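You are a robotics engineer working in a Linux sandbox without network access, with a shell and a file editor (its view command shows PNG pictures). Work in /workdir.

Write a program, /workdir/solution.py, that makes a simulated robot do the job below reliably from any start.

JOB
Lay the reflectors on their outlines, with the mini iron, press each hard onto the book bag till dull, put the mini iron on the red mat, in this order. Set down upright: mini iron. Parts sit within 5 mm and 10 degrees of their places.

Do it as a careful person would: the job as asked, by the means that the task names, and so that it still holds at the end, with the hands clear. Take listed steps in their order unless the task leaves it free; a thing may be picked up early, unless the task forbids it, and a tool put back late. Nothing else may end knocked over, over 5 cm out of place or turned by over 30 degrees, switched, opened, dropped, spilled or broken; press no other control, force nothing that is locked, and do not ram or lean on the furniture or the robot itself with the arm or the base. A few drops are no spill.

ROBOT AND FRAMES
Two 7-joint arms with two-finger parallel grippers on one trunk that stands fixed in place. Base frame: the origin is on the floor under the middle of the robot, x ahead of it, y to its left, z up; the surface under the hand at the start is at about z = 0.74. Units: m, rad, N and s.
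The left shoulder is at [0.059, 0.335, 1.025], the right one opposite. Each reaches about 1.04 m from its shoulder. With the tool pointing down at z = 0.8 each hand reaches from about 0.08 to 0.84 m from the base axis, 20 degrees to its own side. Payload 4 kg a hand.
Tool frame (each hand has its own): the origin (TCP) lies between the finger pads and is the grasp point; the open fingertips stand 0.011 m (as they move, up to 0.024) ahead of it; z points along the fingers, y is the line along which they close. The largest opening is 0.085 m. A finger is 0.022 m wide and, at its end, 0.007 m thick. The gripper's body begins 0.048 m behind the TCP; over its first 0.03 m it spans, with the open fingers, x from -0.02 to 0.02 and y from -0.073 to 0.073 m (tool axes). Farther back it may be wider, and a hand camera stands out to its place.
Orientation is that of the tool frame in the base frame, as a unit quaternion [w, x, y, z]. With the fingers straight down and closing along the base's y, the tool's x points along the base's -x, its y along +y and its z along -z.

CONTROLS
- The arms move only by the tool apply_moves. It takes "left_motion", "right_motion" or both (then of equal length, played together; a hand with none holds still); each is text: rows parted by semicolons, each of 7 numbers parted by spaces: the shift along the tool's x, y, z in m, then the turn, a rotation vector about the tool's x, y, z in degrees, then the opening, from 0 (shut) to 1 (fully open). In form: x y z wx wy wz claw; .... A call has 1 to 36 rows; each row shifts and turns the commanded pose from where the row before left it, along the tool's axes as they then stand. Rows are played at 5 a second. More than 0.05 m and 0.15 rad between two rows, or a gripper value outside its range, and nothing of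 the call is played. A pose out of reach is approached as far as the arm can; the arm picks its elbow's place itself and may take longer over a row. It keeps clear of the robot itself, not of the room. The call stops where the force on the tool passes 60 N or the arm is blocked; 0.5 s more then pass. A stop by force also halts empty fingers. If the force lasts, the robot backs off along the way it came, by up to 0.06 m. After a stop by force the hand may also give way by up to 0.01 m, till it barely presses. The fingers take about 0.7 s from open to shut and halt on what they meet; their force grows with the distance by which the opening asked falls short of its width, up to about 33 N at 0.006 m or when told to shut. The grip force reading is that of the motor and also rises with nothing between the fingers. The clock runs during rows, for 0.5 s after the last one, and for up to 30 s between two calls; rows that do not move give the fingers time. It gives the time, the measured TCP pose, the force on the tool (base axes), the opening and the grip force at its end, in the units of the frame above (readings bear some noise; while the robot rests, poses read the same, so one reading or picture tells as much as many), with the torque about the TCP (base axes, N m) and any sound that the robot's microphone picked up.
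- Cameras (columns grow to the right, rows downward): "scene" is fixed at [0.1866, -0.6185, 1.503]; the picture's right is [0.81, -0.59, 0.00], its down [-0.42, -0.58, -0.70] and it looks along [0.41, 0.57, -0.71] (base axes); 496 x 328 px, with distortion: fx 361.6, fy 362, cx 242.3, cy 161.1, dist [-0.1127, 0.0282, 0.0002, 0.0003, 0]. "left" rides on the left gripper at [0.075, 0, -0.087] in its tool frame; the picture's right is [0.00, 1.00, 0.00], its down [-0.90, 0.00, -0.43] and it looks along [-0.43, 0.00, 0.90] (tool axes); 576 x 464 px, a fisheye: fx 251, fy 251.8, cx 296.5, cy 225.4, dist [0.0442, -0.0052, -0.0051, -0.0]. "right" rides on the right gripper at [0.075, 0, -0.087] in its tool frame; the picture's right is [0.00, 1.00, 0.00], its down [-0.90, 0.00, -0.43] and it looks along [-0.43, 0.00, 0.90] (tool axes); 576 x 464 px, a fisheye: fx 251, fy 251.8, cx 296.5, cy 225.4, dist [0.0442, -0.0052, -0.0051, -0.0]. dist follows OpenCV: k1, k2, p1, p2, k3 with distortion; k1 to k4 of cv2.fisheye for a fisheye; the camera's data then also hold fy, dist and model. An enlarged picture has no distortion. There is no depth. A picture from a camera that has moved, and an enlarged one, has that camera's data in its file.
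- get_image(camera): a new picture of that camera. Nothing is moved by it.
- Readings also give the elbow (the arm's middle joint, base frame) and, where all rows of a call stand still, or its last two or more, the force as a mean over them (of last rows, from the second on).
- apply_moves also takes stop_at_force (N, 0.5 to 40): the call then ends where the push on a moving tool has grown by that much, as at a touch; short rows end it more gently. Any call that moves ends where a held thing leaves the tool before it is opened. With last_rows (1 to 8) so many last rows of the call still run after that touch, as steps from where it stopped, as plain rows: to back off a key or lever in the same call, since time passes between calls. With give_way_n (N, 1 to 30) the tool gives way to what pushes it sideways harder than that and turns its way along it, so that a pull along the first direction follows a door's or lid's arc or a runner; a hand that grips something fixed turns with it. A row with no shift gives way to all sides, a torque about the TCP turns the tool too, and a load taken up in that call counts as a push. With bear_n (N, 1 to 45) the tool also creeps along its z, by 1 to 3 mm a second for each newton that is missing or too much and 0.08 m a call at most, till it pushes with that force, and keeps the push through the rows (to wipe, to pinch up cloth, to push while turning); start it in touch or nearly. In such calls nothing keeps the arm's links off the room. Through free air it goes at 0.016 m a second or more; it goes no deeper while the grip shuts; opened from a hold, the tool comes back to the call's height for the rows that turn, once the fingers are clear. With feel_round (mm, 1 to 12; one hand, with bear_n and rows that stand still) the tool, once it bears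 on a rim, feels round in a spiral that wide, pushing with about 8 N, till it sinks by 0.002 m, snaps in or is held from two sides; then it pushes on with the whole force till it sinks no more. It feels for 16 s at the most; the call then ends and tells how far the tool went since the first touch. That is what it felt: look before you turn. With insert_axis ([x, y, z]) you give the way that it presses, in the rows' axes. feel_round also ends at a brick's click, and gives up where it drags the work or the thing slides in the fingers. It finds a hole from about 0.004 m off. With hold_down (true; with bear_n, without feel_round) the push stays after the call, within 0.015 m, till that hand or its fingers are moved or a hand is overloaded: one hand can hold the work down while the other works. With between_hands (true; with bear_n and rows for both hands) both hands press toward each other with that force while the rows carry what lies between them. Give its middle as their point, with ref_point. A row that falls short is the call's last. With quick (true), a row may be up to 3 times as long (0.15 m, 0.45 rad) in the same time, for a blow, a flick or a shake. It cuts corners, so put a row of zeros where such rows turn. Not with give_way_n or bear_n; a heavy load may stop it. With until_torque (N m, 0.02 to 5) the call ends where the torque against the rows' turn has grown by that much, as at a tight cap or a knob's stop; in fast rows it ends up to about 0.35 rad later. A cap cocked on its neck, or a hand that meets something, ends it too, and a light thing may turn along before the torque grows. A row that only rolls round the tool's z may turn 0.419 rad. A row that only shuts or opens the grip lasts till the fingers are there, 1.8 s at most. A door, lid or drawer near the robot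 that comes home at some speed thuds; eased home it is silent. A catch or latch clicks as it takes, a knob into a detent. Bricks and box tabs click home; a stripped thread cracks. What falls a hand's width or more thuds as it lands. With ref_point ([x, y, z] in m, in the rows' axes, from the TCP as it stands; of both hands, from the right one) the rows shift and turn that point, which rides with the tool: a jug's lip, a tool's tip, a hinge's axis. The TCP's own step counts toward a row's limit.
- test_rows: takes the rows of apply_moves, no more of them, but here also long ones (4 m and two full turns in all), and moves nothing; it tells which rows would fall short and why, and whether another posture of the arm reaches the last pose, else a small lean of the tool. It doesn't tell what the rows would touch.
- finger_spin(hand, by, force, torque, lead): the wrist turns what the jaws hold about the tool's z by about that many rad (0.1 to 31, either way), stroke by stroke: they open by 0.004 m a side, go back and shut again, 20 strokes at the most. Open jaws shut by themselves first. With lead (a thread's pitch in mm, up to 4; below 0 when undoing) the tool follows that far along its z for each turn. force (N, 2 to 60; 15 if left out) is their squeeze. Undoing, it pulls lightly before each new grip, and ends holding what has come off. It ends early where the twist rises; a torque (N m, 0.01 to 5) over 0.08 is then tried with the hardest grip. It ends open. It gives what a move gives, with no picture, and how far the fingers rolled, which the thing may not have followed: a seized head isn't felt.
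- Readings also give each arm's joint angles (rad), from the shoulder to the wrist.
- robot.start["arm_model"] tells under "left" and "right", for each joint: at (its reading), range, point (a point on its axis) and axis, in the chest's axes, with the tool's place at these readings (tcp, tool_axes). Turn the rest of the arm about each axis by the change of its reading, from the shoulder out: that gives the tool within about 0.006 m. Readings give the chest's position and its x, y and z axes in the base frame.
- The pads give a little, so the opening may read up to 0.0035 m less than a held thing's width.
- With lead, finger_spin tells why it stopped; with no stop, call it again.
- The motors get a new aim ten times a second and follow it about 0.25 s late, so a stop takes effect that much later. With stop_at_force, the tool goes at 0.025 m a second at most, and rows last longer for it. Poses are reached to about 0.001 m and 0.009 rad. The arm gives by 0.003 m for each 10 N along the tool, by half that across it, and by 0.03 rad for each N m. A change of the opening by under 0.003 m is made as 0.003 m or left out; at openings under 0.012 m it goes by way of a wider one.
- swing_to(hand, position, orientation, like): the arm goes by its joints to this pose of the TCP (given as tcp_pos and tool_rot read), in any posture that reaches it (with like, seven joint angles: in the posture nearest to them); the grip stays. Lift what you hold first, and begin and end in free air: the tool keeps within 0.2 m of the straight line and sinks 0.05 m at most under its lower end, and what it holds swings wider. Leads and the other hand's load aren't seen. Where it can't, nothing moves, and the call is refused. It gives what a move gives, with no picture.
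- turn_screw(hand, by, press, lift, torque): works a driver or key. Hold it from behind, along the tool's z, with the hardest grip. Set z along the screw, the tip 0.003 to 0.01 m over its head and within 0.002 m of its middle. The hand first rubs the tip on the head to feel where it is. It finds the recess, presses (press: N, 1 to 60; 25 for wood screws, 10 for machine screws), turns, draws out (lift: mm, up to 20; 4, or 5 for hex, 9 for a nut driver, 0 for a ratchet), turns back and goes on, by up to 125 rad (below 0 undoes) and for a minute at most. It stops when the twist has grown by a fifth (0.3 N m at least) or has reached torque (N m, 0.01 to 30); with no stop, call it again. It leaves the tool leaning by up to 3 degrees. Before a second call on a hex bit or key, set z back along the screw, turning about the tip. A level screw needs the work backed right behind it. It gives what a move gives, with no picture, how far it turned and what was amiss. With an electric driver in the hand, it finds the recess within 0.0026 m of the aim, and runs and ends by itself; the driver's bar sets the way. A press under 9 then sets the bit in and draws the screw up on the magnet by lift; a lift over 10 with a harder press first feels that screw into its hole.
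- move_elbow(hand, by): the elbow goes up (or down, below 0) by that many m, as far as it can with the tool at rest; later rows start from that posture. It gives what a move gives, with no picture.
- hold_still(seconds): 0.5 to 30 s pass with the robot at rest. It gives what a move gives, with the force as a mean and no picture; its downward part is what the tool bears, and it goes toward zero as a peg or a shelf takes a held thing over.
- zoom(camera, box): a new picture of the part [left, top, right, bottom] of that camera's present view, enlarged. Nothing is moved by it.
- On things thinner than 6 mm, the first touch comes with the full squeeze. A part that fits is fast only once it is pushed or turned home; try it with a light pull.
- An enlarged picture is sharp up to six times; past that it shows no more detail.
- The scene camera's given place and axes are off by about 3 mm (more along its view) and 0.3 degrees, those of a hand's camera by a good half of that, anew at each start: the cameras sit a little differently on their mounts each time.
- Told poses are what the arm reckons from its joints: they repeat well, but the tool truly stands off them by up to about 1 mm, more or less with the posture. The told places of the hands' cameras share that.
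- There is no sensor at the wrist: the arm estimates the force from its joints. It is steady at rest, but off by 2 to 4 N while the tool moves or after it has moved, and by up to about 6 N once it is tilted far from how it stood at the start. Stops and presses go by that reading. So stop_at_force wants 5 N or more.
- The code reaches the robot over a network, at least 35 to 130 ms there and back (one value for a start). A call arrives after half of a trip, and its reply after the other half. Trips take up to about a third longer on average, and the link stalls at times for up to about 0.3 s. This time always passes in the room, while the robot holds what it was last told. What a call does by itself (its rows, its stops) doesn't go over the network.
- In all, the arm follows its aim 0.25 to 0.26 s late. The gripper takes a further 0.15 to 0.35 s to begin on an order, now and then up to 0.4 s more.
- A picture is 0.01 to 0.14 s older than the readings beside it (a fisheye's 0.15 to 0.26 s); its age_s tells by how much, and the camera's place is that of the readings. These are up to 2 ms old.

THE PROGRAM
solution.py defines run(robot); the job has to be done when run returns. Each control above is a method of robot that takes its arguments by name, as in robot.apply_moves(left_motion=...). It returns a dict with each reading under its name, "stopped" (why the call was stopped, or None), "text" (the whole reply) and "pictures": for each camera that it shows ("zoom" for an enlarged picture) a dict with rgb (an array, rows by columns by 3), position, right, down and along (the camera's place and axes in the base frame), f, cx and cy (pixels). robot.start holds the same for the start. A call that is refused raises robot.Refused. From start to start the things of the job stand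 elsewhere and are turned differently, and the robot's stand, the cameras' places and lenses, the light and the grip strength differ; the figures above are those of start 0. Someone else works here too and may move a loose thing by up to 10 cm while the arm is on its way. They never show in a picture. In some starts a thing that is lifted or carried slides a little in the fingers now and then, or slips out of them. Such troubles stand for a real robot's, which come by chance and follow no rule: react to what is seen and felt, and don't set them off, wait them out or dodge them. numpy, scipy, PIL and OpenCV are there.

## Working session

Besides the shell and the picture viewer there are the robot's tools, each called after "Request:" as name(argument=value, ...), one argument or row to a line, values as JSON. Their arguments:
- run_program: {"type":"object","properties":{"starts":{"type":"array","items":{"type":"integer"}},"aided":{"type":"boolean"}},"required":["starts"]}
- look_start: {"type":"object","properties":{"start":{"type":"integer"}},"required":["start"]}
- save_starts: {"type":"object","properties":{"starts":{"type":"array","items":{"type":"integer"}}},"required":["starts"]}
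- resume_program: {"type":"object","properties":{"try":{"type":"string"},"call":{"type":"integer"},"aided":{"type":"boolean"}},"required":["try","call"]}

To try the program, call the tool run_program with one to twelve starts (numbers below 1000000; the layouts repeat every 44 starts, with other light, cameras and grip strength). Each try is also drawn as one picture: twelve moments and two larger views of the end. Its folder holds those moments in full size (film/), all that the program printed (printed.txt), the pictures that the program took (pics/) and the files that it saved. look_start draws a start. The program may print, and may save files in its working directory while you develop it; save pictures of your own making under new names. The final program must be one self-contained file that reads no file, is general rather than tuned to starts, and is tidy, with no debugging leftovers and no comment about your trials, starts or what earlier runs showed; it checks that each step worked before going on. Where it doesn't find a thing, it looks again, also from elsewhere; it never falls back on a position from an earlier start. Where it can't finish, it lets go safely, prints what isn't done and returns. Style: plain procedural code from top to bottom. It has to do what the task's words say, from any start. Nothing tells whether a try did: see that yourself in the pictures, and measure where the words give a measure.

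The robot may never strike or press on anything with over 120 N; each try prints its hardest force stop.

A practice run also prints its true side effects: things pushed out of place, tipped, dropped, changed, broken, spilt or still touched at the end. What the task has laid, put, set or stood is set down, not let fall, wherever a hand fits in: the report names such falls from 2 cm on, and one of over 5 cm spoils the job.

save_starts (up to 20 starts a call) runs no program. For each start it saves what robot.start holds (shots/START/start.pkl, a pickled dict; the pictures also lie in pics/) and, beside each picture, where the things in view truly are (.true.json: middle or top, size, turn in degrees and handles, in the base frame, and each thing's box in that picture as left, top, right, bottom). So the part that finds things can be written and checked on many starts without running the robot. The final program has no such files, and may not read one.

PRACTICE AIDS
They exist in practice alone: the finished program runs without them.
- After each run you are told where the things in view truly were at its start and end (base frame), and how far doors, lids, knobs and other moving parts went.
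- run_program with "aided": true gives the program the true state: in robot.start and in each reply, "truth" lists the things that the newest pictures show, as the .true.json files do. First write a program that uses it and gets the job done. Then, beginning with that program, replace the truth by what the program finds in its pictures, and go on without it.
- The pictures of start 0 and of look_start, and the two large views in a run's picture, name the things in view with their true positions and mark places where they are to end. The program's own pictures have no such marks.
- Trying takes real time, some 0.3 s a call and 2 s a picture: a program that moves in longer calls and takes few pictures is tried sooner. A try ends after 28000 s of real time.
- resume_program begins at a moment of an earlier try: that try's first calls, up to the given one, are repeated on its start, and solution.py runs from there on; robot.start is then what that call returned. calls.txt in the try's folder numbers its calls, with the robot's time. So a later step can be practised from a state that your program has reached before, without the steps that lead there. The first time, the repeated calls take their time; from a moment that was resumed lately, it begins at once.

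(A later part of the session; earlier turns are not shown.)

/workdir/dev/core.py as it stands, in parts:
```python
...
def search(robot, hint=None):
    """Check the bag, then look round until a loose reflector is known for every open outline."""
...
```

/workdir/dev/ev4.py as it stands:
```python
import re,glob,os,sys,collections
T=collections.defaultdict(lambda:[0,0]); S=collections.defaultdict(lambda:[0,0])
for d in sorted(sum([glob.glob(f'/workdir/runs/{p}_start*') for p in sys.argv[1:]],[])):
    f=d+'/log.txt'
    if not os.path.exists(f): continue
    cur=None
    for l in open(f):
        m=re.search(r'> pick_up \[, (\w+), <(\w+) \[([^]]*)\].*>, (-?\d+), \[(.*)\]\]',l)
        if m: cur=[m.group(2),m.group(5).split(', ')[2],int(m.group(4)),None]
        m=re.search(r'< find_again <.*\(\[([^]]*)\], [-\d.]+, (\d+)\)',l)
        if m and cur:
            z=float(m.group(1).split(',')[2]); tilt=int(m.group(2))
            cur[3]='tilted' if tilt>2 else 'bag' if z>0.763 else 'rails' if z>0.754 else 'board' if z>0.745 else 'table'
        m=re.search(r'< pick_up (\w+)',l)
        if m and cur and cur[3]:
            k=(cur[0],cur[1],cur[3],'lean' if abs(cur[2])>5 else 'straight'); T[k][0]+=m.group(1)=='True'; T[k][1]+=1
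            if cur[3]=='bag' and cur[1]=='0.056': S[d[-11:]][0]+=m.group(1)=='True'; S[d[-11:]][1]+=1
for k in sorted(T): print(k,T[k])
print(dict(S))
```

Request:
run_program(
  starts=[68,70,72,75,80,84,86,206,203,208,311,77],
  aided=true,
)

```text
start 68: the program ran to its end; ended at 1292 s after 573 calls; force stops 0; side effects: none; picture: runs/037_start68/film.png
truly, at the start (base frame, m): book bag middle [0.604, -0.08, 0.756], turned -90.0 degrees; reflective chevron middle [0.607, 0.283, 0.757], turned -90.0 degrees; reflective chevron middle [0.607, 0.215, 0.757], turned -90.0 degrees; reflective chevron middle [0.607, 0.147, 0.757], turned -90.0 degrees; reflective dot middle [0.522, 0.26, 0.757], turned -90.0 degrees; reflective dot middle [0.522, 0.17, 0.757], turned -90.0 degrees; reflective bar middle [0.697, 0.283, 0.757], turned -90.0 degrees; reflective bar middle [0.697, 0.215, 0.757], turned -90.0 degrees; reflective bar middle [0.697, 0.147, 0.757], turned -90.0 degrees; mini iron middle [0.591, -0.37, 0.792], turned 0.0 degrees; red mat top [0.587, -0.37, 0.754], turned 0.0 degrees; mini iron slider middle [0.631, -0.37, 0.792], slid to 0.011 (shut 0.0, open 0.011); red mat middle [0.587, -0.37, 0.751], turned 0.0 degrees; reflector board middle [0.607, -0.08, 0.748], turned -90.0 degrees
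truly, at the end (base frame, m): book bag middle [0.61, -0.078, 0.756], turned -90.0 degrees; reflective chevron middle [0.623, -0.077, 0.766], turned -89.0 degrees; reflective chevron middle [0.623, -0.133, 0.766], turned -90.0 degrees; reflective chevron middle [0.623, -0.024, 0.766], turned -91.0 degrees; reflective dot middle [0.623, 0.037, 0.766], turned 157.0 degrees; reflective dot middle [0.622, -0.194, 0.766], turned -150.0 degrees; reflective bar middle [0.543, -0.078, 0.766], turned -2.0 degrees; reflective bar middle [0.542, -0.174, 0.766], turned 180.0 degrees; reflective bar middle [0.545, 0.018, 0.766], turned -178.0 degrees; mini iron middle [0.59, -0.37, 0.792], turned 0.0 degrees; red mat top [0.589, -0.37, 0.754], turned 0.0 degrees; mini iron slider middle [0.63, -0.37, 0.792], slid to 0.011 (shut 0.0, open 0.011); red mat middle [0.589, -0.37, 0.751], turned 0.0 degrees; reflector board middle [0.611, -0.08, 0.748], turned -90.0 degrees
truly, parts that move: mini iron slider slides from 0 (shut) to 11 (open) mm: 11 at the start, 11 to 11 on the way, 11 at the end
All reflectors are pressed on, and the iron is on its mat.

start 70: the program ran to its end; ended at 1289 s after 557 calls; force stops 0; side effects: none; picture: runs/037_start70/film.png
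truly, at the start (base frame, m): book bag middle [0.654, -0.13, 0.756], turned -90.0 degrees; reflective chevron middle [0.657, 0.233, 0.757], turned -90.0 degrees; reflective chevron middle [0.657, 0.165, 0.757], turned -90.0 degrees; reflective chevron middle [0.657, 0.097, 0.757], turned -90.0 degrees; reflective dot middle [0.572, 0.21, 0.757], turned -90.0 degrees; reflective dot middle [0.572, 0.12, 0.757], turned -90.0 degrees; reflective bar middle [0.747, 0.233, 0.757], turned -90.0 degrees; reflective bar middle [0.747, 0.165, 0.757], turned -90.0 degrees; reflective bar middle [0.747, 0.097, 0.757], turned -90.0 degrees; mini iron middle [0.641, -0.42, 0.792], turned 0.0 degrees; red mat top [0.637, -0.42, 0.754], turned 0.0 degrees; mini iron slider middle [0.681, -0.42, 0.792], slid to 0.011 (shut 0.0, open 0.011); red mat middle [0.637, -0.42, 0.751], turned 0.0 degrees; reflector board middle [0.657, -0.13, 0.748], turned -90.0 degrees
truly, at the end (base frame, m): book bag middle [0.65, -0.133, 0.756], turned -92.0 degrees; reflective chevron middle [0.665, -0.078, 0.766], turned -92.0 degrees; reflective chevron middle [0.663, -0.131, 0.766], turned -91.0 degrees; reflective chevron middle [0.661, -0.187, 0.766], turned -90.0 degrees; reflective dot middle [0.658, -0.248, 0.766], turned -145.0 degrees; reflective dot middle [0.667, -0.018, 0.766], turned -127.0 degrees; reflective bar middle [0.586, -0.036, 0.766], turned -2.0 degrees; reflective bar middle [0.58, -0.13, 0.766], turned 178.0 degrees; reflective bar middle [0.58, -0.226, 0.766], turned 178.0 degrees; mini iron middle [0.638, -0.419, 0.792], turned 0.0 degrees; red mat top [0.638, -0.42, 0.754], turned 0.0 degrees; red mat middle [0.638, -0.42, 0.751], turned 0.0 degrees; mini iron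 slider middle [0.678, -0.419, 0.792], slid to 0.011 (shut 0.0, open 0.011); reflector board middle [0.657, -0.13, 0.748], turned -90.0 degrees
truly, parts that move: mini iron slider slides from 0 (shut) to 11 (open) mm: 11 at the start, 11 to 11 on the way, 11 at the end
All reflectors are pressed on, and the iron is on its mat.

start 72: the program ran to its end; ended at 700 s after 342 calls; force stops 0; side effects: none; picture: runs/037_start72/film.png
truly, at the start (base frame, m): book bag middle [0.654, -0.03, 0.756], turned -90.0 degrees; reflective chevron middle [0.657, 0.333, 0.757], turned -90.0 degrees; reflective chevron middle [0.657, 0.265, 0.757], turned -90.0 degrees; reflective chevron middle [0.657, 0.197, 0.757], turned -90.0 degrees; reflective dot middle [0.572, 0.31, 0.757], turned -90.0 degrees; reflective dot middle [0.572, 0.22, 0.757], turned -90.0 degrees; reflective bar middle [0.747, 0.333, 0.757], turned -90.0 degrees; reflective bar middle [0.747, 0.265, 0.757], turned -90.0 degrees; reflective bar middle [0.747, 0.197, 0.757], turned -90.0 degrees; mini iron middle [0.641, -0.32, 0.792], turned 0.0 degrees; red mat top [0.637, -0.32, 0.754], turned 0.0 degrees; mini iron slider middle [0.681, -0.32, 0.792], slid to 0.011 (shut 0.0, open 0.011); reflector board middle [0.657, -0.03, 0.748], turned -90.0 degrees; red mat middle [0.637, -0.32, 0.751], turned 0.0 degrees
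truly, at the end (base frame, m): book bag middle [0.656, -0.028, 0.756], turned -90.0 degrees; reflective chevron middle [0.67, -0.083, 0.766], turned -89.0 degrees; reflective chevron middle [0.669, -0.026, 0.766], turned -90.0 degrees; reflective chevron middle [0.669, 0.027, 0.766], turned -90.0 degrees; reflective dot middle [0.67, 0.087, 0.766], turned 0.0 degrees; reflective dot middle [0.669, -0.144, 0.766], turned -63.0 degrees; reflective bar middle [0.589, 0.067, 0.766], turned 0.0 degrees; reflective bar middle [0.59, -0.029, 0.766], turned 1.0 degrees; reflective bar middle [0.59, -0.123, 0.766], turned 179.0 degrees; mini iron middle [0.637, -0.319, 0.792], turned 0.0 degrees; red mat top [0.638, -0.32, 0.754], turned 0.0 degrees; red mat middle [0.638, -0.32, 0.751], turned 0.0 degrees; mini iron slider middle [0.677, -0.319, 0.792], slid to 0.011 (shut 0.0, open 0.011)
truly, parts that move: mini iron slider slides from 0 (shut) to 11 (open) mm: 11 at the start, 11 to 11 on the way, 11 at the end
All reflectors are pressed on, and the iron is on its mat.

start 75: the program ran to its end; ended at 978 s after 453 calls; force stops 0; side effects: none; picture: runs/037_start75/film.png
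truly, at the start (base frame, m): book bag middle [0.604, -0.03, 0.756], turned -90.0 degrees; reflective chevron middle [0.607, 0.333, 0.757], turned -90.0 degrees; reflective chevron middle [0.607, 0.265, 0.757], turned -90.0 degrees; reflective chevron middle [0.607, 0.197, 0.757], turned -90.0 degrees; reflective dot middle [0.522, 0.31, 0.757], turned -90.0 degrees; reflective dot middle [0.522, 0.22, 0.757], turned -90.0 degrees; reflective bar middle [0.697, 0.333, 0.757], turned -90.0 degrees; reflective bar middle [0.697, 0.265, 0.757], turned -90.0 degrees; reflective bar middle [0.697, 0.197, 0.757], turned -90.0 degrees; mini iron middle [0.591, -0.32, 0.792], turned 0.0 degrees; red mat top [0.587, -0.32, 0.754], turned 0.0 degrees; mini iron slider middle [0.631, -0.32, 0.792], slid to 0.011 (shut 0.0, open 0.011); red mat middle [0.587, -0.32, 0.751], turned 0.0 degrees; reflector board middle [0.607, -0.03, 0.748], turned -90.0 degrees
truly, at the end (base frame, m): book bag middle [0.63, -0.114, 0.756], turned -86.0 degrees; reflective chevron middle [0.644, -0.114, 0.766], turned -85.0 degrees; reflective chevron middle [0.647, -0.168, 0.766], turned -85.0 degrees; reflective chevron middle [0.64, -0.06, 0.766], turned -85.0 degrees; reflective dot middle [0.635, 0.001, 0.766], turned -63.0 degrees; reflective dot middle [0.651, -0.229, 0.766], turned -146.0 degrees; reflective bar middle [0.564, -0.119, 0.766], turned -176.0 degrees; reflective bar middle [0.556, -0.025, 0.766], turned -176.0 degrees; reflective bar middle [0.57, -0.213, 0.766], turned -175.0 degrees; mini iron middle [0.633, -0.404, 0.792], turned 4.0 degrees; red mat top [0.633, -0.404, 0.754], turned 4.0 degrees; red mat middle [0.633, -0.404, 0.751], turned 4.0 degrees; mini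 iron slider middle [0.673, -0.401, 0.792], slid to 0.011 (shut 0.0, open 0.011); reflector board middle [0.63, -0.113, 0.748], turned -86.0 degrees
truly, parts that move: mini iron slider slides from 0 (shut) to 11 (open) mm: 11 at the start, 11 to 11 on the way, 11 at the end
All reflectors are pressed on, and the iron is on its mat.

start 80: the program ran to its end; ended at 807 s after 388 calls; force stops 0; side effects: none; picture: runs/037_start80/film.png
truly, at the start (base frame, m): book bag middle [0.604, -0.03, 0.756], turned -90.0 degrees; reflective chevron middle [0.607, 0.333, 0.757], turned -90.0 degrees; reflective chevron middle [0.607, 0.265, 0.757], turned -90.0 degrees; reflective chevron middle [0.607, 0.197, 0.757], turned -90.0 degrees; reflective dot middle [0.522, 0.31, 0.757], turned -90.0 degrees; reflective dot middle [0.522, 0.22, 0.757], turned -90.0 degrees; reflective bar middle [0.697, 0.333, 0.757], turned -90.0 degrees; reflective bar middle [0.697, 0.265, 0.757], turned -90.0 degrees; reflective bar middle [0.697, 0.197, 0.757], turned -90.0 degrees; mini iron middle [0.591, -0.32, 0.792], turned 0.0 degrees; red mat top [0.587, -0.32, 0.754], turned 0.0 degrees; mini iron slider middle [0.631, -0.32, 0.792], slid to 0.011 (shut 0.0, open 0.011); red mat middle [0.587, -0.32, 0.751], turned 0.0 degrees; reflector board middle [0.607, -0.03, 0.748], turned -90.0 degrees
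truly, at the end (base frame, m): book bag middle [0.604, -0.028, 0.756], turned -90.0 degrees; reflective chevron middle [0.618, 0.028, 0.766], turned -89.0 degrees; reflective chevron middle [0.618, -0.028, 0.766], turned -89.0 degrees; reflective chevron middle [0.618, -0.084, 0.766], turned -90.0 degrees; reflective dot middle [0.616, 0.087, 0.766], turned 87.0 degrees; reflective dot middle [0.617, -0.143, 0.766], turned -119.0 degrees; reflective bar middle [0.537, -0.029, 0.766], turned 0.0 degrees; reflective bar middle [0.537, -0.123, 0.766], turned 179.0 degrees; reflective bar middle [0.537, 0.066, 0.766], turned 0.0 degrees; mini iron middle [0.586, -0.32, 0.792], turned 0.0 degrees; red mat top [0.587, -0.32, 0.754], turned 0.0 degrees; mini iron slider middle [0.626, -0.32, 0.792], slid to 0.011 (shut 0.0, open 0.011); red mat middle [0.587, -0.32, 0.751], turned 0.0 degrees
truly, parts that move: mini iron slider slides from 0 (shut) to 11 (open) mm: 11 at the start, 11 to 11 on the way, 11 at the end
All reflectors are pressed on, and the iron is on its mat.

start 84: the program ran to its end; ended at 725 s after 378 calls; force stops 0; side effects: none; picture: runs/037_start84/film.png
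truly, at the start (base frame, m): book bag middle [0.604, -0.03, 0.756], turned -90.0 degrees; reflective chevron middle [0.607, 0.333, 0.757], turned -90.0 degrees; reflective chevron middle [0.607, 0.265, 0.757], turned -90.0 degrees; reflective chevron middle [0.607, 0.197, 0.757], turned -90.0 degrees; reflective dot middle [0.522, 0.31, 0.757], turned -90.0 degrees; reflective dot middle [0.522, 0.22, 0.757], turned -90.0 degrees; reflective bar middle [0.697, 0.333, 0.757], turned -90.0 degrees; reflective bar middle [0.697, 0.265, 0.757], turned -90.0 degrees; reflective bar middle [0.697, 0.197, 0.757], turned -90.0 degrees; mini iron middle [0.591, -0.32, 0.792], turned 0.0 degrees; red mat top [0.587, -0.32, 0.754], turned 0.0 degrees; mini iron slider middle [0.631, -0.32, 0.792], slid to 0.011 (shut 0.0, open 0.011); red mat middle [0.587, -0.32, 0.751], turned 0.0 degrees; reflector board middle [0.607, -0.03, 0.748], turned -90.0 degrees
truly, at the end (base frame, m): book bag middle [0.607, -0.028, 0.756], turned -90.0 degrees; reflective chevron middle [0.621, 0.028, 0.766], turned -88.0 degrees; reflective chevron middle [0.62, -0.028, 0.766], turned -90.0 degrees; reflective chevron middle [0.621, -0.083, 0.766], turned -90.0 degrees; reflective dot middle [0.62, -0.143, 0.766], turned -59.0 degrees; reflective dot middle [0.62, 0.087, 0.766], turned -148.0 degrees; reflective bar middle [0.54, 0.068, 0.766], turned 0.0 degrees; reflective bar middle [0.54, -0.028, 0.766], turned 0.0 degrees; reflective bar middle [0.54, -0.122, 0.766], turned 180.0 degrees; mini iron middle [0.586, -0.32, 0.792], turned 0.0 degrees; red mat top [0.588, -0.319, 0.754], turned 0.0 degrees; mini iron slider middle [0.627, -0.32, 0.792], slid to 0.011 (shut 0.0, open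 0.011); red mat middle [0.588, -0.319, 0.751], turned 0.0 degrees
truly, parts that move: mini iron slider slides from 0 (shut) to 11 (open) mm: 11 at the start, 11 to 11 on the way, 11 at the end
All reflectors are pressed on, and the iron is on its mat.

start 86: the program ran to its end; ended at 919 s after 435 calls; force stops 0; side effects: none; picture: runs/037_start86/film.png
truly, at the start (base frame, m): book bag middle [0.604, -0.03, 0.756], turned -90.0 degrees; reflective chevron middle [0.607, 0.333, 0.757], turned -90.0 degrees; reflective chevron middle [0.607, 0.265, 0.757], turned -90.0 degrees; reflective chevron middle [0.607, 0.197, 0.757], turned -90.0 degrees; reflective dot middle [0.522, 0.31, 0.757], turned -90.0 degrees; reflective dot middle [0.522, 0.22, 0.757], turned -90.0 degrees; reflective bar middle [0.697, 0.333, 0.757], turned -90.0 degrees; reflective bar middle [0.697, 0.265, 0.757], turned -90.0 degrees; reflective bar middle [0.697, 0.197, 0.757], turned -90.0 degrees; mini iron middle [0.591, -0.32, 0.792], turned 0.0 degrees; red mat top [0.587, -0.32, 0.754], turned 0.0 degrees; mini iron slider middle [0.631, -0.32, 0.792], slid to 0.011 (shut 0.0, open 0.011); reflector board middle [0.607, -0.03, 0.748], turned -90.0 degrees; red mat middle [0.587, -0.32, 0.751], turned 0.0 degrees; reflector leaflet middle [0.874, -0.03, 0.873], turned -90.0 degrees
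truly, at the end (base frame, m): book bag middle [0.606, -0.028, 0.756], turned -90.0 degrees; reflective chevron middle [0.619, -0.029, 0.766], turned -91.0 degrees; reflective chevron middle [0.62, -0.084, 0.766], turned -90.0 degrees; reflective chevron middle [0.619, 0.027, 0.766], turned -90.0 degrees; reflective dot middle [0.618, 0.089, 0.766], turned -38.0 degrees; reflective dot middle [0.619, -0.144, 0.766], turned -60.0 degrees; reflective bar middle [0.539, -0.028, 0.766], turned 0.0 degrees; reflective bar middle [0.54, -0.121, 0.766], turned -180.0 degrees; reflective bar middle [0.54, 0.066, 0.766], turned -180.0 degrees; mini iron middle [0.59, -0.319, 0.792], turned -1.0 degrees; red mat top [0.588, -0.32, 0.754], turned 0.0 degrees; mini iron slider middle [0.63, -0.319, 0.792], slid to 0.011 (shut 0.0, open 0.011); red mat middle [0.588, -0.32, 0.751], turned 0.0 degrees
truly, parts that move: mini iron slider slides from 0 (shut) to 11 (open) mm: 11 at the start, 11 to 11 on the way, 11 at the end
All reflectors are pressed on, and the iron is on its mat.

start 206: the program ran to its end; ended at 633 s after 313 calls; force stops 0; side effects: none; picture: runs/037_start206/film.png
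truly, at the start (base frame, m): book bag middle [0.654, -0.03, 0.756], turned -90.0 degrees; reflective chevron middle [0.657, 0.333, 0.757], turned -90.0 degrees; reflective chevron middle [0.657, 0.265, 0.757], turned -90.0 degrees; reflective chevron middle [0.657, 0.197, 0.757], turned -90.0 degrees; reflective dot middle [0.572, 0.31, 0.757], turned -90.0 degrees; reflective dot middle [0.572, 0.22, 0.757], turned -90.0 degrees; reflective bar middle [0.747, 0.333, 0.757], turned -90.0 degrees; reflective bar middle [0.747, 0.265, 0.757], turned -90.0 degrees; reflective bar middle [0.747, 0.197, 0.757], turned -90.0 degrees; mini iron middle [0.641, -0.32, 0.792], turned 0.0 degrees; red mat top [0.637, -0.32, 0.754], turned 0.0 degrees; mini iron slider middle [0.681, -0.32, 0.792], slid to 0.011 (shut 0.0, open 0.011); red mat middle [0.637, -0.32, 0.751], turned 0.0 degrees
truly, at the end (base frame, m): book bag middle [0.657, -0.028, 0.756], turned -90.0 degrees; reflective chevron middle [0.669, 0.026, 0.766], turned -91.0 degrees; reflective chevron middle [0.67, -0.029, 0.766], turned -90.0 degrees; reflective chevron middle [0.67, -0.082, 0.766], turned -90.0 degrees; reflective dot middle [0.669, 0.088, 0.766], turned -30.0 degrees; reflective dot middle [0.67, -0.143, 0.766], turned -60.0 degrees; reflective bar middle [0.59, 0.068, 0.766], turned 1.0 degrees; reflective bar middle [0.59, -0.028, 0.766], turned 0.0 degrees; reflective bar middle [0.59, -0.123, 0.766], turned 178.0 degrees; mini iron middle [0.638, -0.32, 0.792], turned 0.0 degrees; red mat top [0.638, -0.32, 0.754], turned 0.0 degrees; red mat middle [0.638, -0.32, 0.751], turned 0.0 degrees; mini iron slider middle [0.678, -0.32, 0.792], slid to 0.011 (shut 0.0, open 0.011)
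truly, parts that move: mini iron slider slides from 0 (shut) to 11 (open) mm: 11 at the start, 11 to 11 on the way, 11 at the end
All reflectors are pressed on, and the iron is on its mat.

start 203: the program ran to its end; ended at 661 s after 343 calls; force stops 0; side effects: none; picture: runs/037_start203/film.png
truly, at the start (base frame, m): book bag middle [0.604, 0.02, 0.756], turned -90.0 degrees; reflective chevron middle [0.607, 0.383, 0.757], turned -90.0 degrees; reflective chevron middle [0.607, 0.315, 0.757], turned -90.0 degrees; reflective chevron middle [0.607, 0.247, 0.757], turned -90.0 degrees; reflective dot middle [0.522, 0.36, 0.757], turned -90.0 degrees; reflective dot middle [0.522, 0.27, 0.757], turned -90.0 degrees; reflective bar middle [0.697, 0.383, 0.757], turned -90.0 degrees; reflective bar middle [0.697, 0.315, 0.757], turned -90.0 degrees; reflective bar middle [0.697, 0.247, 0.757], turned -90.0 degrees; mini iron middle [0.591, -0.27, 0.792], turned 0.0 degrees; red mat top [0.587, -0.27, 0.754], turned 0.0 degrees; mini iron slider middle [0.631, -0.27, 0.792], slid to 0.011 (shut 0.0, open 0.011); red mat middle [0.587, -0.27, 0.751], turned 0.0 degrees; reflector board middle [0.607, 0.02, 0.748], turned -90.0 degrees; reflector leaflet middle [0.874, 0.02, 0.873], turned -90.0 degrees
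truly, at the end (base frame, m): book bag middle [0.605, 0.022, 0.756], turned -90.0 degrees; reflective chevron middle [0.618, 0.022, 0.766], turned -89.0 degrees; reflective chevron middle [0.618, -0.033, 0.766], turned -90.0 degrees; reflective chevron middle [0.618, 0.076, 0.766], turned -90.0 degrees; reflective dot middle [0.616, 0.137, 0.766], turned 23.0 degrees; reflective dot middle [0.618, -0.094, 0.766], turned -60.0 degrees; reflective bar middle [0.537, 0.116, 0.766], turned 0.0 degrees; reflective bar middle [0.538, -0.074, 0.766], turned 0.0 degrees; reflective bar middle [0.538, 0.022, 0.766], turned 0.0 degrees; mini iron middle [0.588, -0.27, 0.792], turned 0.0 degrees; red mat top [0.587, -0.27, 0.754], turned 0.0 degrees; mini iron slider middle [0.628, -0.27, 0.792], slid to 0.011 (shut 0.0, open 0.011); red mat middle [0.587, -0.27, 0.751], turned 0.0 degrees
truly, parts that move: mini iron slider slides from 0 (shut) to 11 (open) mm: 11 at the start, 11 to 11 on the way, 11 at the end
All reflectors are pressed on, and the iron is on its mat.

start 208: the program ran to its end; ended at 736 s after 364 calls; force stops 0; side effects: none; picture: runs/037_start208/film.png
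truly, at the start (base frame, m): book bag middle [0.604, -0.03, 0.756], turned -90.0 degrees; reflective chevron middle [0.607, 0.333, 0.757], turned -90.0 degrees; reflective chevron middle [0.607, 0.265, 0.757], turned -90.0 degrees; reflective chevron middle [0.607, 0.197, 0.757], turned -90.0 degrees; reflective dot middle [0.522, 0.31, 0.757], turned -90.0 degrees; reflective dot middle [0.522, 0.22, 0.757], turned -90.0 degrees; reflective bar middle [0.697, 0.333, 0.757], turned -90.0 degrees; reflective bar middle [0.697, 0.265, 0.757], turned -90.0 degrees; reflective bar middle [0.697, 0.197, 0.757], turned -90.0 degrees; mini iron middle [0.591, -0.32, 0.792], turned 0.0 degrees; red mat top [0.587, -0.32, 0.754], turned 0.0 degrees; mini iron slider middle [0.631, -0.32, 0.792], slid to 0.011 (shut 0.0, open 0.011); red mat middle [0.587, -0.32, 0.751], turned 0.0 degrees; reflector board middle [0.607, -0.03, 0.748], turned -90.0 degrees
truly, at the end (base frame, m): book bag middle [0.607, -0.028, 0.756], turned -90.0 degrees; reflective chevron middle [0.621, -0.028, 0.766], turned -89.0 degrees; reflective chevron middle [0.62, 0.026, 0.766], turned -90.0 degrees; reflective chevron middle [0.619, -0.082, 0.766], turned -90.0 degrees; reflective dot middle [0.619, 0.086, 0.766], turned 7.0 degrees; reflective dot middle [0.62, -0.143, 0.766], turned -53.0 degrees; reflective bar middle [0.54, 0.066, 0.766], turned 0.0 degrees; reflective bar middle [0.54, -0.029, 0.766], turned 0.0 degrees; reflective bar middle [0.54, -0.124, 0.766], turned 178.0 degrees; mini iron middle [0.588, -0.319, 0.792], turned 0.0 degrees; red mat top [0.588, -0.319, 0.754], turned 0.0 degrees; mini iron slider middle [0.629, -0.319, 0.792], slid to 0.011 (shut 0.0, open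 0.011); red mat middle [0.588, -0.319, 0.751], turned 0.0 degrees
truly, parts that move: mini iron slider slides from 0 (shut) to 11 (open) mm: 11 at the start, 11 to 11 on the way, 11 at the end
All reflectors are pressed on, and the iron is on its mat.

start 311: the program ran to its end; ended at 922 s after 424 calls; force stops 0; side effects: none; picture: runs/037_start311/film.png
truly, at the start (base frame, m): book bag middle [0.604, -0.08, 0.756], turned -90.0 degrees; reflective chevron middle [0.607, 0.283, 0.757], turned -90.0 degrees; reflective chevron middle [0.607, 0.215, 0.757], turned -90.0 degrees; reflective chevron middle [0.607, 0.147, 0.757], turned -90.0 degrees; reflective dot middle [0.522, 0.26, 0.757], turned -90.0 degrees; reflective dot middle [0.522, 0.17, 0.757], turned -90.0 degrees; reflective bar middle [0.697, 0.283, 0.757], turned -90.0 degrees; reflective bar middle [0.697, 0.215, 0.757], turned -90.0 degrees; reflective bar middle [0.697, 0.147, 0.757], turned -90.0 degrees; mini iron middle [0.591, -0.37, 0.792], turned 0.0 degrees; red mat top [0.587, -0.37, 0.754], turned 0.0 degrees; reflector board middle [0.607, -0.08, 0.748], turned -90.0 degrees; mini iron slider middle [0.631, -0.37, 0.792], slid to 0.011 (shut 0.0, open 0.011); red mat middle [0.587, -0.37, 0.751], turned 0.0 degrees
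truly, at the end (base frame, m): book bag middle [0.606, -0.079, 0.756], turned -90.0 degrees; reflective chevron middle [0.619, -0.024, 0.766], turned -91.0 degrees; reflective chevron middle [0.62, -0.079, 0.766], turned -89.0 degrees; reflective chevron middle [0.619, -0.134, 0.766], turned -90.0 degrees; reflective dot middle [0.619, 0.037, 0.766], turned -30.0 degrees; reflective dot middle [0.618, -0.194, 0.766], turned -131.0 degrees; reflective bar middle [0.539, -0.079, 0.766], turned 0.0 degrees; reflective bar middle [0.539, 0.017, 0.766], turned 0.0 degrees; reflective bar middle [0.541, -0.173, 0.766], turned -180.0 degrees; mini iron middle [0.587, -0.37, 0.792], turned 0.0 degrees; red mat top [0.588, -0.37, 0.754], turned 0.0 degrees; mini iron slider middle [0.627, -0.37, 0.792], slid to 0.011 (shut 0.0, open 0.011); red mat middle [0.588, -0.37, 0.751], turned 0.0 degrees; reflector board middle [0.607, -0.08, 0.748], turned -90.0 degrees
truly, parts that move: mini iron slider slides from 0 (shut) to 11 (open) mm: 11 at the start, 11 to 11 on the way, 11 at the end
All reflectors are pressed on, and the iron is on its mat.

start 77: the program ran to its end; ended at 698 s after 351 calls; force stops 0; side effects: none; picture: runs/037_start77/film.png
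truly, at the start (base frame, m): book bag middle [0.604, -0.03, 0.756], turned -90.0 degrees; reflective chevron middle [0.607, 0.333, 0.757], turned -90.0 degrees; reflective chevron middle [0.607, 0.265, 0.757], turned -90.0 degrees; reflective chevron middle [0.607, 0.197, 0.757], turned -90.0 degrees; reflective dot middle [0.522, 0.31, 0.757], turned -90.0 degrees; reflective dot middle [0.522, 0.22, 0.757], turned -90.0 degrees; reflective bar middle [0.697, 0.333, 0.757], turned -90.0 degrees; reflective bar middle [0.697, 0.265, 0.757], turned -90.0 degrees; reflective bar middle [0.697, 0.197, 0.757], turned -90.0 degrees; mini iron middle [0.591, -0.32, 0.792], turned 0.0 degrees; red mat top [0.587, -0.32, 0.754], turned 0.0 degrees; mini iron slider middle [0.631, -0.32, 0.792], slid to 0.011 (shut 0.0, open 0.011); red mat middle [0.587, -0.32, 0.751], turned 0.0 degrees; reflector board middle [0.607, -0.03, 0.748], turned -90.0 degrees; reflector leaflet middle [0.874, -0.03, 0.873], turned -90.0 degrees
truly, at the end (base frame, m): book bag middle [0.607, -0.028, 0.756], turned -90.0 degrees; reflective chevron middle [0.621, 0.028, 0.766], turned -90.0 degrees; reflective chevron middle [0.62, -0.028, 0.766], turned -90.0 degrees; reflective chevron middle [0.62, -0.084, 0.766], turned -91.0 degrees; reflective dot middle [0.619, 0.087, 0.766], turned -58.0 degrees; reflective dot middle [0.62, -0.144, 0.766], turned -46.0 degrees; reflective bar middle [0.539, -0.027, 0.766], turned 0.0 degrees; reflective bar middle [0.539, 0.067, 0.766], turned 0.0 degrees; reflective bar middle [0.54, -0.123, 0.766], turned -1.0 degrees; mini iron middle [0.588, -0.32, 0.792], turned 1.0 degrees; red mat top [0.588, -0.32, 0.754], turned 0.0 degrees; mini iron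 slider middle [0.628, -0.32, 0.792], slid to 0.011 (shut 0.0, open 0.011); red mat middle [0.588, -0.32, 0.751], turned 0.0 degrees
truly, parts that move: mini iron slider slides from 0 (shut) to 11 (open) mm: 11 at the start, 11 to 11 on the way, 11 at the end
All reflectors are pressed on, and the iron is on its mat.
```

```bash
cd /workdir/dev; python ev.py 037 | cut -c1-150 | grep -v '^  '; python ev4.py 037; echo; grep -n "follow_bag" ../runs/037_start75/log.txt | awk '{print}' | sed 's/  */ /g' | python -c "
import sys,re
last=None
for l in sys.stdin:
    m=re.search(r'\[\(\[([^]]*)\], ([-\d.]+)',l)
    if m and m.group(1)!=last: print(l.strip()[:170]); last=m.group(1)
"
```

```text
037_start68 dddddddd miss 3.1 bright 1.35 dull 0.73 lays 28 press 8 grasp 1 seat 1 swing 2 | All reflectors
037_start70 dddddddd miss 3.2 bright 1.46 dull 0.73 lays 25 press 8 grasp 1 seat 1 swing 2 | All reflectors
037_start72 dddddddd miss 3.4 bright 1.42 dull 0.72 lays 14 press 8 grasp 1 seat 1 swing 2 | All reflectors
037_start75 dddddddd miss 3.0 bright 1.32 dull 0.76 lays 21 press 8 grasp 1 seat 1 swing 2 | All reflectors
037_start77 dddddddd miss 3.0 bright 1.49 dull 0.7 lays 14 press 8 grasp 1 seat 1 swing 2 | All reflectors
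037_start80 dddddddd miss 2.7 bright 1.47 dull 0.71 lays 17 press 8 grasp 1 seat 1 swing 2 | All reflectors
037_start84 dddddddd miss 2.7 bright 1.43 dull 1.49 lays 16 press 8 grasp 1 seat 1 swing 2 | All reflectors
037_start86 dddddddd miss 3.9 bright 1.48 dull 1.65 lays 20 press 8 grasp 1 seat 1 swing 2 | All reflectors
037_start203 dddddddd miss 3.1 bright 1.39 dull 0.75 lays 14 press 8 grasp 1 seat 1 swing 2 | All reflectors
037_start206 dddddddd miss 3.5 bright 1.37 dull 1.57 lays 12 press 8 grasp 1 seat 1 swing 2 | All reflectors
037_start208 dddddddd miss 3.3 bright 1.41 dull 1.43 lays 15 press 8 grasp 1 seat 2 swing 2 | All reflectors
037_start311 dddddddd miss 4.3 bright 1.39 dull 0.71 lays 16 press 8 grasp 1 seat 1 swing 2 | All reflectors
('bar', '0.032', 'bag', 'straight') [8, 8]
('bar', '0.032', 'board', 'straight') [0, 4]
('bar', '0.032', 'rails', 'lean') [3, 3]
('bar', '0.032', 'rails', 'straight') [32, 32]
('bar', '0.032', 'tilted', 'straight') [4, 7]
('bar', '0.08', 'bag', 'straight') [1, 1]
('bar', '0.08', 'board', 'lean') [0, 1]
('bar', '0.08', 'board', 'straight') [1, 2]
('bar', '0.08', 'rails', 'straight') [7, 7]
('bar', '0.08', 'tilted', 'straight') [5, 6]
('chevron', '0.056', 'bag', 'straight') [10, 11]
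('chevron', '0.056', 'board', 'straight') [2, 3]
('chevron', '0.056', 'rails', 'lean') [10, 10]
('chevron', '0.056', 'rails', 'straight') [37, 37]
('chevron', '0.056', 'table', 'straight') [1, 1]
('chevron', '0.056', 'tilted', 'lean') [1, 3]
('chevron', '0.056', 'tilted', 'straight') [2, 2]
('dot', '0.038', 'bag', 'straight') [12, 13]
('dot', '0.038', 'board', 'straight') [3, 21]
('dot', '0.038', 'rails', 'lean') [3, 3]
('dot', '0.038', 'rails', 'straight') [29, 29]
('dot', '0.038', 'table', 'straight') [1, 2]
('dot', '0.038', 'tilted', 'straight') [3, 6]
{'37_start203': [1, 1], '37_start208': [1, 1], '37_start311': [1, 1], '037_start68': [1, 1], '037_start72': [1, 2], '037_start75': [1, 1], '037_start84': [1, 1], '037_start86': [3, 3]}

12: < follow_bag True <bag [ 0.586 -0.0321 0.7629] 90.1 oooooooo>[([0.604, -0.03, 0.756], -90.0, 0)]
290: < follow_bag True <bag [ 0.6137 -0.1169 0.7678] 94.6 lllloooo>[([0.628, -0.115, 0.756], -86.0, 0)]
828: < follow_bag True <bag [ 0.6117 -0.1184 0.7634] 94.4 llllllll>[([0.629, -0.115, 0.756], -86.0, 0)]
840: < follow_bag True <bag [ 0.6121 -0.118 0.7633] 94.3 llllllll>[([0.629, -0.114, 0.756], -86.0, 0)]
864: < follow_bag True <bag [ 0.6138 -0.1181 0.7633] 94.3 llllllll>[([0.63, -0.114, 0.756], -86.0, 0)]
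```

```bash
cd /workdir/dev; for s in 68 70; do echo == $s; grep -E "> pick_up|< find_again|< pick_up|TROUBLE|< bring False" ../runs/037_start$s/log.txt | sed 's/  */ /g' | python -c "
import sys,re
out=''
for l in sys.stdin:
    l=l.strip()
    if l.startswith('> pick_up'):
        m=re.search(r'\[, (\w+), <(\w+) .*>, (-?\d+), \[(.*)\]\]',l); out=f'{m.group(1)[0]} {m.group(2)} lean {m.group(3)} [{m.group(4)}]'
    elif l.startswith('< find_again'):
        m=re.match(r'< find_again (None|<\w+ \[([^]]*)\] ([-\d.]+) (m[\d.]+)>).*(\(\[.*\))',l); out+=' saw '+(f'{m.group(2)} {m.group(4)}' if m.group(2) else 'None')+' true '+m.group(5)
    elif l.startswith('< pick_up'): print(out,l.split()[2])
    elif 'TROUBLE' in l: print('    ',l[:13])
"; done
```

```text
== 68
l chevron lean 5 [0, -0.0105, 0.056, 0] saw 0.6057 0.1485 0.7592 m1.00 true ([0.607, 0.147, 0.757], -90.0, 0) True
     TROUBLE drop 
l chevron lean 0 [0, -0.0105, 0.056, 0] saw 0.6066 0.0543 0.7694 m1.00 true ([0.608, 0.053, 0.766], -90.0, 0) True
l chevron lean 5 [0, -0.0105, 0.056, 0] saw 0.6057 0.2164 0.7586 m1.00 true ([0.607, 0.215, 0.757], -90.0, 0) True
l chevron lean 0 [0, -0.0105, 0.056, 0] saw 0.6058 0.2849 0.7586 m1.00 true ([0.607, 0.283, 0.757], -90.0, 0) True
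     TROUBLE moved
r dot lean 0 [0, 0, 0.038, 0] saw 0.5198 0.1677 0.7555 m1.00 true ([0.522, 0.17, 0.757], -90.0, 0) True
l dot lean 0 [180, 0, 0.038, 0] saw 0.5211 0.2619 0.7587 m1.00 true ([0.522, 0.26, 0.757], -90.0, 0) True
     TROUBLE moved
l dot lean 0 [300, 0, 0.038, 20] saw 0.5012 0.1849 0.7571 m0.88 true ([0.504, 0.186, 0.756], -64.0, 17) False
l dot lean 0 [180, 0, 0.038, 0] saw 0.4873 0.1742 0.751  m1.00 true ([0.489, 0.172, 0.75], -106.0, 0) False
l dot lean 0 [270, 0, 0.038, 20] saw 0.4876 0.1717 0.7519 m0.90 true ([0.49, 0.172, 0.75], -106.0, 0) False
r dot lean 0 [0, 0, 0.038, 0] saw 0.488 0.1711 0.7479 m1.00 true ([0.49, 0.174, 0.75], -107.0, 0) False
l dot lean 0 [300, 0, 0.038, 20] saw 0.4872 0.1723 0.7516 m0.97 true ([0.49, 0.174, 0.75], -106.0, 0) False
r dot lean 0 [270, 0, 0.038, 20] saw 0.4873 0.174 0.7483 m1.00 true ([0.49, 0.174, 0.75], -106.0, 0) False
l dot lean 0 [240, 0, 0.038, 20] saw 0.486 0.1783 0.7513 m1.00 true ([0.489, 0.177, 0.75], -107.0, 0) False
r dot lean 0 [300, 0, 0.038, 20] saw 0.4861 0.1769 0.7503 m1.00 true ([0.489, 0.177, 0.75], -107.0, 0) False
r dot lean 0 [240, 0, 0.038, 20] saw 0.4874 0.1781 0.7487 m1.00 true ([0.489, 0.177, 0.75], -107.0, 0) False
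l dot lean 0 [0, 0, 0.038, 0] saw 0.4883 0.1756 0.7511 m1.00 true ([0.489, 0.177, 0.75], -107.0, 0) False
l dot lean 0 [210, 0, 0.038, 20] saw 0.4875 0.179 0.7511 m1.00 true ([0.49, 0.177, 0.75], -107.0, 0) False
r dot lean 0 [330, 0, 0.038, 20] saw 0.4869 0.1755 0.7486 m1.00 true ([0.49, 0.177, 0.75], -107.0, 0) False
l bar lean 0 [0, -0.028, 0.032, 0] saw 0.6948 0.1466 0.7592 m1.00 true ([0.697, 0.147, 0.757], -90.0, 0) True
     TROUBLE drop 
l bar lean 0 [180, 0.028, 0.032, 0] saw 0.5338 0.023 0.7694 m1.00 true ([0.535, 0.022, 0.766], -179.0, 0) True
r bar lean 0 [0, -0.028, 0.032, 0] saw 0.5361 0.0213 0.77  m0.85 true ([0.538, 0.022, 0.766], 176.0, 0) True
l bar lean 0 [0, -0.028, 0.032, 0] saw 0.696 0.2141 0.7593 m1.00 true ([0.698, 0.215, 0.757], -90.0, 0) True
     TROUBLE drop 
l chevron lean 0 [0, -0.0105, 0.056, 0] saw 0.6149 0.2212 0.7596 m1.00 true ([0.615, 0.22, 0.757], -118.0, 0) True
l bar lean 5 [180, -0.028, 0.032, 30] saw 0.7046 0.1427 0.7593 m1.00 true ([0.707, 0.143, 0.757], -106.0, 0) True
l bar lean 0 [270, 0, 0.08, 40] saw 0.7021 0.2835 0.7593 m1.00 true ([0.703, 0.282, 0.757], -90.0, 0) True
r dot lean 0 [90, 0, 0.038, 20] saw 0.4949 0.1762 0.7496 m1.00 true ([0.495, 0.178, 0.75], -107.0, 0) True
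     TROUBLE drop 
l dot lean 0 [270, 0, 0.038, 20] saw 0.5873 0.1321 0.7506 m1.00 true ([0.589, 0.132, 0.755], 127.0, 14) True
l dot lean 0 [180, 0, 0.038, 0] saw 0.6238 0.034 0.7695 m0.97 true ([0.625, 0.033, 0.766], 97.0, 0) True
== 70
r chevron lean 15 [180, -0.0105, 0.056, 0] saw 0.6586 0.0969 0.7586 m1.00 true ([0.657, 0.097, 0.757], -90.0, 0) True
l chevron lean 20 [0, -0.0105, 0.056, 0] saw 0.657 0.1652 0.7571 m1.00 true ([0.657, 0.165, 0.757], -90.0, 0) True
     TROUBLE drop 
l chevron lean -20 [180, -0.0105, 0.056, 0] saw 0.6567 0.1649 0.7574 m1.00 true ([0.657, 0.166, 0.757], -90.0, 0) True
l chevron lean 10 [0, -0.0105, 0.056, 0] saw 0.6571 0.2331 0.7582 m1.00 true ([0.657, 0.233, 0.757], -90.0, 0) True
     TROUBLE moved
l chevron lean 10 [0, -0.0105, 0.056, 0] saw 0.6747 0.2926 0.7404 m0.88 true ([0.674, 0.291, 0.748], -115.0, 13) False
r dot lean 0 [0, 0, 0.038, 0] saw 0.5735 0.1192 0.7575 m1.00 true ([0.572, 0.12, 0.757], -90.0, 0) True
     TROUBLE moved
r dot lean 0 [0, 0, 0.038, 0] saw 0.4779 0.105 0.7407 m1.00 true ([0.476, 0.107, 0.741], -96.0, 0) False
r dot lean 0 [270, 0, 0.038, 20] saw 0.4747 0.1043 0.7419 m0.97 true ([0.476, 0.107, 0.741], -96.0, 0) True
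r dot lean 0 [0, 0, 0.038, 0] saw  0.5096 -0.2379 0.7513 m0.88 true ([0.508, -0.238, 0.75], -94.0, 0) False
r dot lean 0 [270, 0, 0.038, 20] saw  0.5025 -0.2394 0.7513 m0.80 true ([0.504, -0.237, 0.75], -95.0, 0) False
r dot lean 0 [330, 0, 0.038, 20] saw  0.5032 -0.2408 0.7512 m0.90 true ([0.503, -0.239, 0.75], -96.0, 0) False
r dot lean 0 [210, 0, 0.038, 20] saw  0.4996 -0.2393 0.7509 m0.95 true ([0.502, -0.239, 0.75], -96.0, 0) False
r dot lean 0 [180, 0, 0.038, 0] saw  0.4997 -0.238 0.7501 m0.95 true ([0.502, -0.239, 0.75], -96.0, 0) False
r dot lean 0 [30, 0, 0.038, 20] saw  0.4999 -0.2385 0.7513 m0.90 true ([0.498, -0.239, 0.75], -96.0, 0) False
r dot lean 10 [0, 0, 0.038, 0] saw 0.5738 0.2096 0.7578 m1.00 true ([0.572, 0.21, 0.757], -90.0, 0) True
l bar lean 15 [0, -0.028, 0.032, 0] saw 0.7475 0.0967 0.7578 m1.00 true ([0.748, 0.097, 0.757], -90.0, 0) True
     TROUBLE drop 
l chevron lean -10 [180, -0.0105, 0.056, 0] saw 0.6739 0.2908 0.7481 m1.00 true ([0.674, 0.292, 0.748], -115.0, 12) False
r dot lean 0 [150, 0, 0.038, 20] saw  0.4966 -0.2371 0.7503 m0.88 true ([0.498, -0.239, 0.75], -96.0, 0) False
r bar lean 0 [180, 0.028, 0.032, 0] saw 0.5846 0.0337 0.7658 m0.87 true ([0.587, 0.034, 0.764], -177.0, 10) True
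r bar lean 0 [0, -0.028, 0.032, 0] saw  0.5718 -0.2055 0.7682 m1.00 true ([0.571, -0.206, 0.766], -178.0, 0) True
l bar lean 0 [0, -0.028, 0.032, 0] saw 0.7468 0.1651 0.7584 m1.00 true ([0.747, 0.165, 0.757], -90.0, 0) True
     TROUBLE drop 
l dot lean 5 [270, 0, 0.038, 20] saw  0.4976 -0.2394 0.7514 m0.82 true ([0.498, -0.239, 0.75], -96.0, 0) True
l bar lean 0 [270, 0, 0.08, 40] saw 0.5919 0.1003 0.7564 m1.00 true ([0.592, 0.101, 0.755], 176.0, 16) True
l bar lean 0 [0, -0.028, 0.032, 0] saw 0.7467 0.2333 0.7584 m1.00 true ([0.747, 0.233, 0.757], -90.0, 0) True
r chevron lean 40 [180, -0.0105, 0.056, 0] saw 0.6759 0.29 0.7449 m1.00 true ([0.674, 0.292, 0.748], -115.0, 12) True
```

```bash
cd /workdir/dev; f=../runs/037_start68/log.txt; n=$(grep -n "> pick_up" $f | sed -n 8p | cut -d: -f1); sed -n "$n,+16p" $f | sed 's/  */ /g; s/ q \[[^]]*\]//' | cut -c1-210; echo; f=../runs/037_start70/log.txt; n=$(grep -n "> pick_up" $f | sed -n 9p | cut -d: -f1); sed -n "$n,+16p" $f | sed 's/  */ /g; s/ q \[[^]]*\]//' | cut -c1-210; echo; f=../runs/037_start75/log.txt; awk 'NR>240 && NR<292' $f | grep -vE "judge|apply" | sed 's/  */ /g' | cut -c1-170 | tail -22; python ev4.py 020 021 022 023 024 025 033 034 | grep "'dot'"
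```

```text
 > pick_up [, left, <dot [0.4864 0.172 0.7504] 89.9 m1.00>, 0, [180, 0, 0.038, 0]]
 # 135 t=286.6 apply left [0.4857, 0.1821, 0.8802] o 0.0524 F [-3.5, 0.7, 0.5] 
 # 136 t=288.0 apply left [0.4865, 0.1815, 0.8041] o 0.0524 F [-1.8, 0.4, -0.3] 
 # 137 zoom {'camera': 'left', 'box': [203, 129, 388, 313]} pic 25 pick_up
 < find_again <dot [0.4873 0.1742 0.751 ] 89.9 m1.00> <dot [0.4864 0.172 0.7504] 89.9 m1.00>([0.489, 0.172, 0.75], -106.0, 0)
 # 138 t=289.2 apply left [0.4872, 0.174, 0.7862] o 0.0524 F [-2.1, 1.0, 0.5] 
 # 139 t=291.2 apply left [0.487, 0.1739, 0.7697] o 0.0524 F [-1.8, 1.3, 0.5] {'stop_at_force': 6} stopped in row 7 (left hand): the force on the tool changed by as much as was asked; the commanded pose now li
 # 140 t=292.9 apply left [0.4902, 0.1738, 0.7709] o 0.044 F [0.5, 2.4, 0.8] {'bear_n': 8} stopped in row 3 (left hand): the held thing left the tool; the commanded pose is now the measured one
 # 141 t=295.0 apply left [0.4919, 0.1734, 0.7716] o 0.0412 F [-1.3, 3.2, 1.7] {'bear_n': 8} stopped in row 3 (left hand): the held thing left the tool; the commanded pose is now the measured one
 # 142 t=296.0 apply left [0.4919, 0.1734, 0.7716] o 0.0412 F [-3.6, 3.7, 9.3] {'bear_n': 8} 
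 < pick_up False 
 > let_go [, left]
 # 143 t=298.4 apply left [0.4916, 0.1733, 0.7715] o 0.0496 F [-1.6, 2.3, -0.7] 
 # 144 t=299.6 apply left [0.4916, 0.1738, 0.797] o 0.0496 F [-2.1, 0.4, -0.4] 
 < let_go False 
 > search [, [0.4916 0.1738 0.797 ]]
 # 145 t=301.4 apply left [0.4914, 0.1733, 0.8803] o 0.0496 F [-1.4, 0.3, -0.5] 

 > pick_up [, right, <dot [ 0.5083 -0.2388 0.7537] 90.0 m0.78>, 0, [0, 0, 0.038, 0]]
 # 151 t=360.7 apply right [0.5092, -0.2492, 0.8795] o 0.052 F [-1.6, 0.4, -0.7] 
 # 152 t=362.1 apply right [0.5084, -0.2482, 0.8073] o 0.052 F [-0.2, 0.6, -1.3] 
 # 153 zoom {'camera': 'right', 'box': [203, 126, 389, 312]} pic 28 pick_up
 < find_again <dot [ 0.5096 -0.2379 0.7513] 90.0 m0.88> <dot [ 0.5083 -0.2388 0.7537] 90.0 m0.78>([0.508, -0.238, 0.75], -94.0, 0)
 # 154 t=363.4 apply right [0.5096, -0.2378, 0.7864] o 0.052 F [-0.3, -0.1, -1.7] 
 # 155 t=364.6 apply right [0.5102, -0.238, 0.7848] o 0.052 F [-2.3, -0.7, 1.1] {'stop_at_force': 6} stopped in row 3 (right hand): the force on the tool changed by as much as was asked; the commanded pose now 
 # 156 t=365.7 apply right [0.5107, -0.2381, 0.7847] o 0.052 F [-0.6, 0.0, 0.1] {'stop_at_force': 6} stopped in row 3 (right hand): the force on the tool changed by as much as was asked; the commanded pose now 
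 # 157 t=369.5 apply right [0.5152, -0.2381, 0.7875] o 0.032 F [4.6, -0.6, 8.3] {'bear_n': 8} 
 < pick_up False 
 > let_go [, right]
 # 158 t=372.2 apply right [0.5148, -0.2381, 0.7877] o 0.0507 F [-0.1, -0.2, -0.2] 
 # 159 t=373.4 apply right [0.5106, -0.2381, 0.8119] o 0.0507 F [-1.7, -0.1, -0.4] 
 < let_go False 
 > search [, [ 0.5106 -0.2381 0.8119]]
 # 160 t=374.8 apply right [0.5105, -0.2381, 0.8796] o 0.0853 F [-1.2, 0.7, -1.1] 
 # 161 t=379.1 apply right [0.5781, -0.1314, 0.9725] o 0.0853 F [-0.7, 1.5, -1.2] 

 > let_go [, left]
 < let_go False 
 > search [, [0.5226 0.3097 0.8292]]
 # 128 zoom {'camera': 'right', 'box': [154, 0, 437, 283]} pic 22 look_down
 < follow_bag True <bag [ 0.5864 -0.0319 0.7629] 90.0 lllloooo>[([0.604, -0.03, 0.756], -90.0, 0)]
 < note_spare None [<bar [0.6994 0.1978 0.7607] 0.0 m1.00>, <bar [0.6984 0.2658 0.7607] 0.2 m1.00>, <bar [0.698 0.3335 0.7611] 0.3 m1.00>]
 # 131 zoom {'camera': 'left', 'box': [154, 1, 437, 283]} pic 23 look_down
 < note_spare None [<dot [0.5249 0.3112 0.7585] 90.0 m1.00>, <bar [0.6987 0.3343 0.7607] 0.2 m0.87>, <bar [0.6994 0.1978 0.7607] 0.0 m1.00>, <bar [0.6984 0.2658 0.7607] 0
 < search None 
< lay None 
> lay [, <dot [0.5249 0.3112 0.7585] 90.0 m1.00>, <O dot [0.615 0.084] open t1 p0 miss 0.0 shine 0.00>, [left, 0, [210, 0, 0.038, 20], 240]]
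 > pick_up [, left, <dot [0.5249 0.3112 0.7585] 90.0 m1.00>, 0, [210, 0, 0.038, 20]]
 # 134 zoom {'camera': 'left', 'box': [203, 127, 389, 313]} pic 24 pick_up
 < find_again <dot [0.5243 0.3101 0.76 ] 90.0 m1.00> <dot [0.5249 0.3112 0.7585] 90.0 m1.00>([0.523, 0.31, 0.757], -90.0, 0)
 < pick_up True 
 > bring [, left, <O dot [0.615 0.084] open t2 p0 miss 0.0 shine 0.00>, 240]
 < bring False 
 > let_go [, left]
 < let_go False 
 > search [, [0.5282 0.1881 0.8332]]
 # 145 zoom {'camera': 'left', 'box': [155, 0, 438, 283]} pic 25 look_down
 < follow_bag True <bag [ 0.6137 -0.1169 0.7678] 94.6 lllloooo>[([0.628, -0.115, 0.756], -86.0, 0)]
('dot', '0.038', 'bag', 'straight') [30, 34]
('dot', '0.038', 'board', 'straight') [6, 8]
('dot', '0.038', 'rails', 'lean') [9, 9]
('dot', '0.038', 'rails', 'straight') [75, 75]
('dot', '0.038', 'table', 'straight') [1, 5]
('dot', '0.038', 'tilted', 'straight') [5, 11]
```

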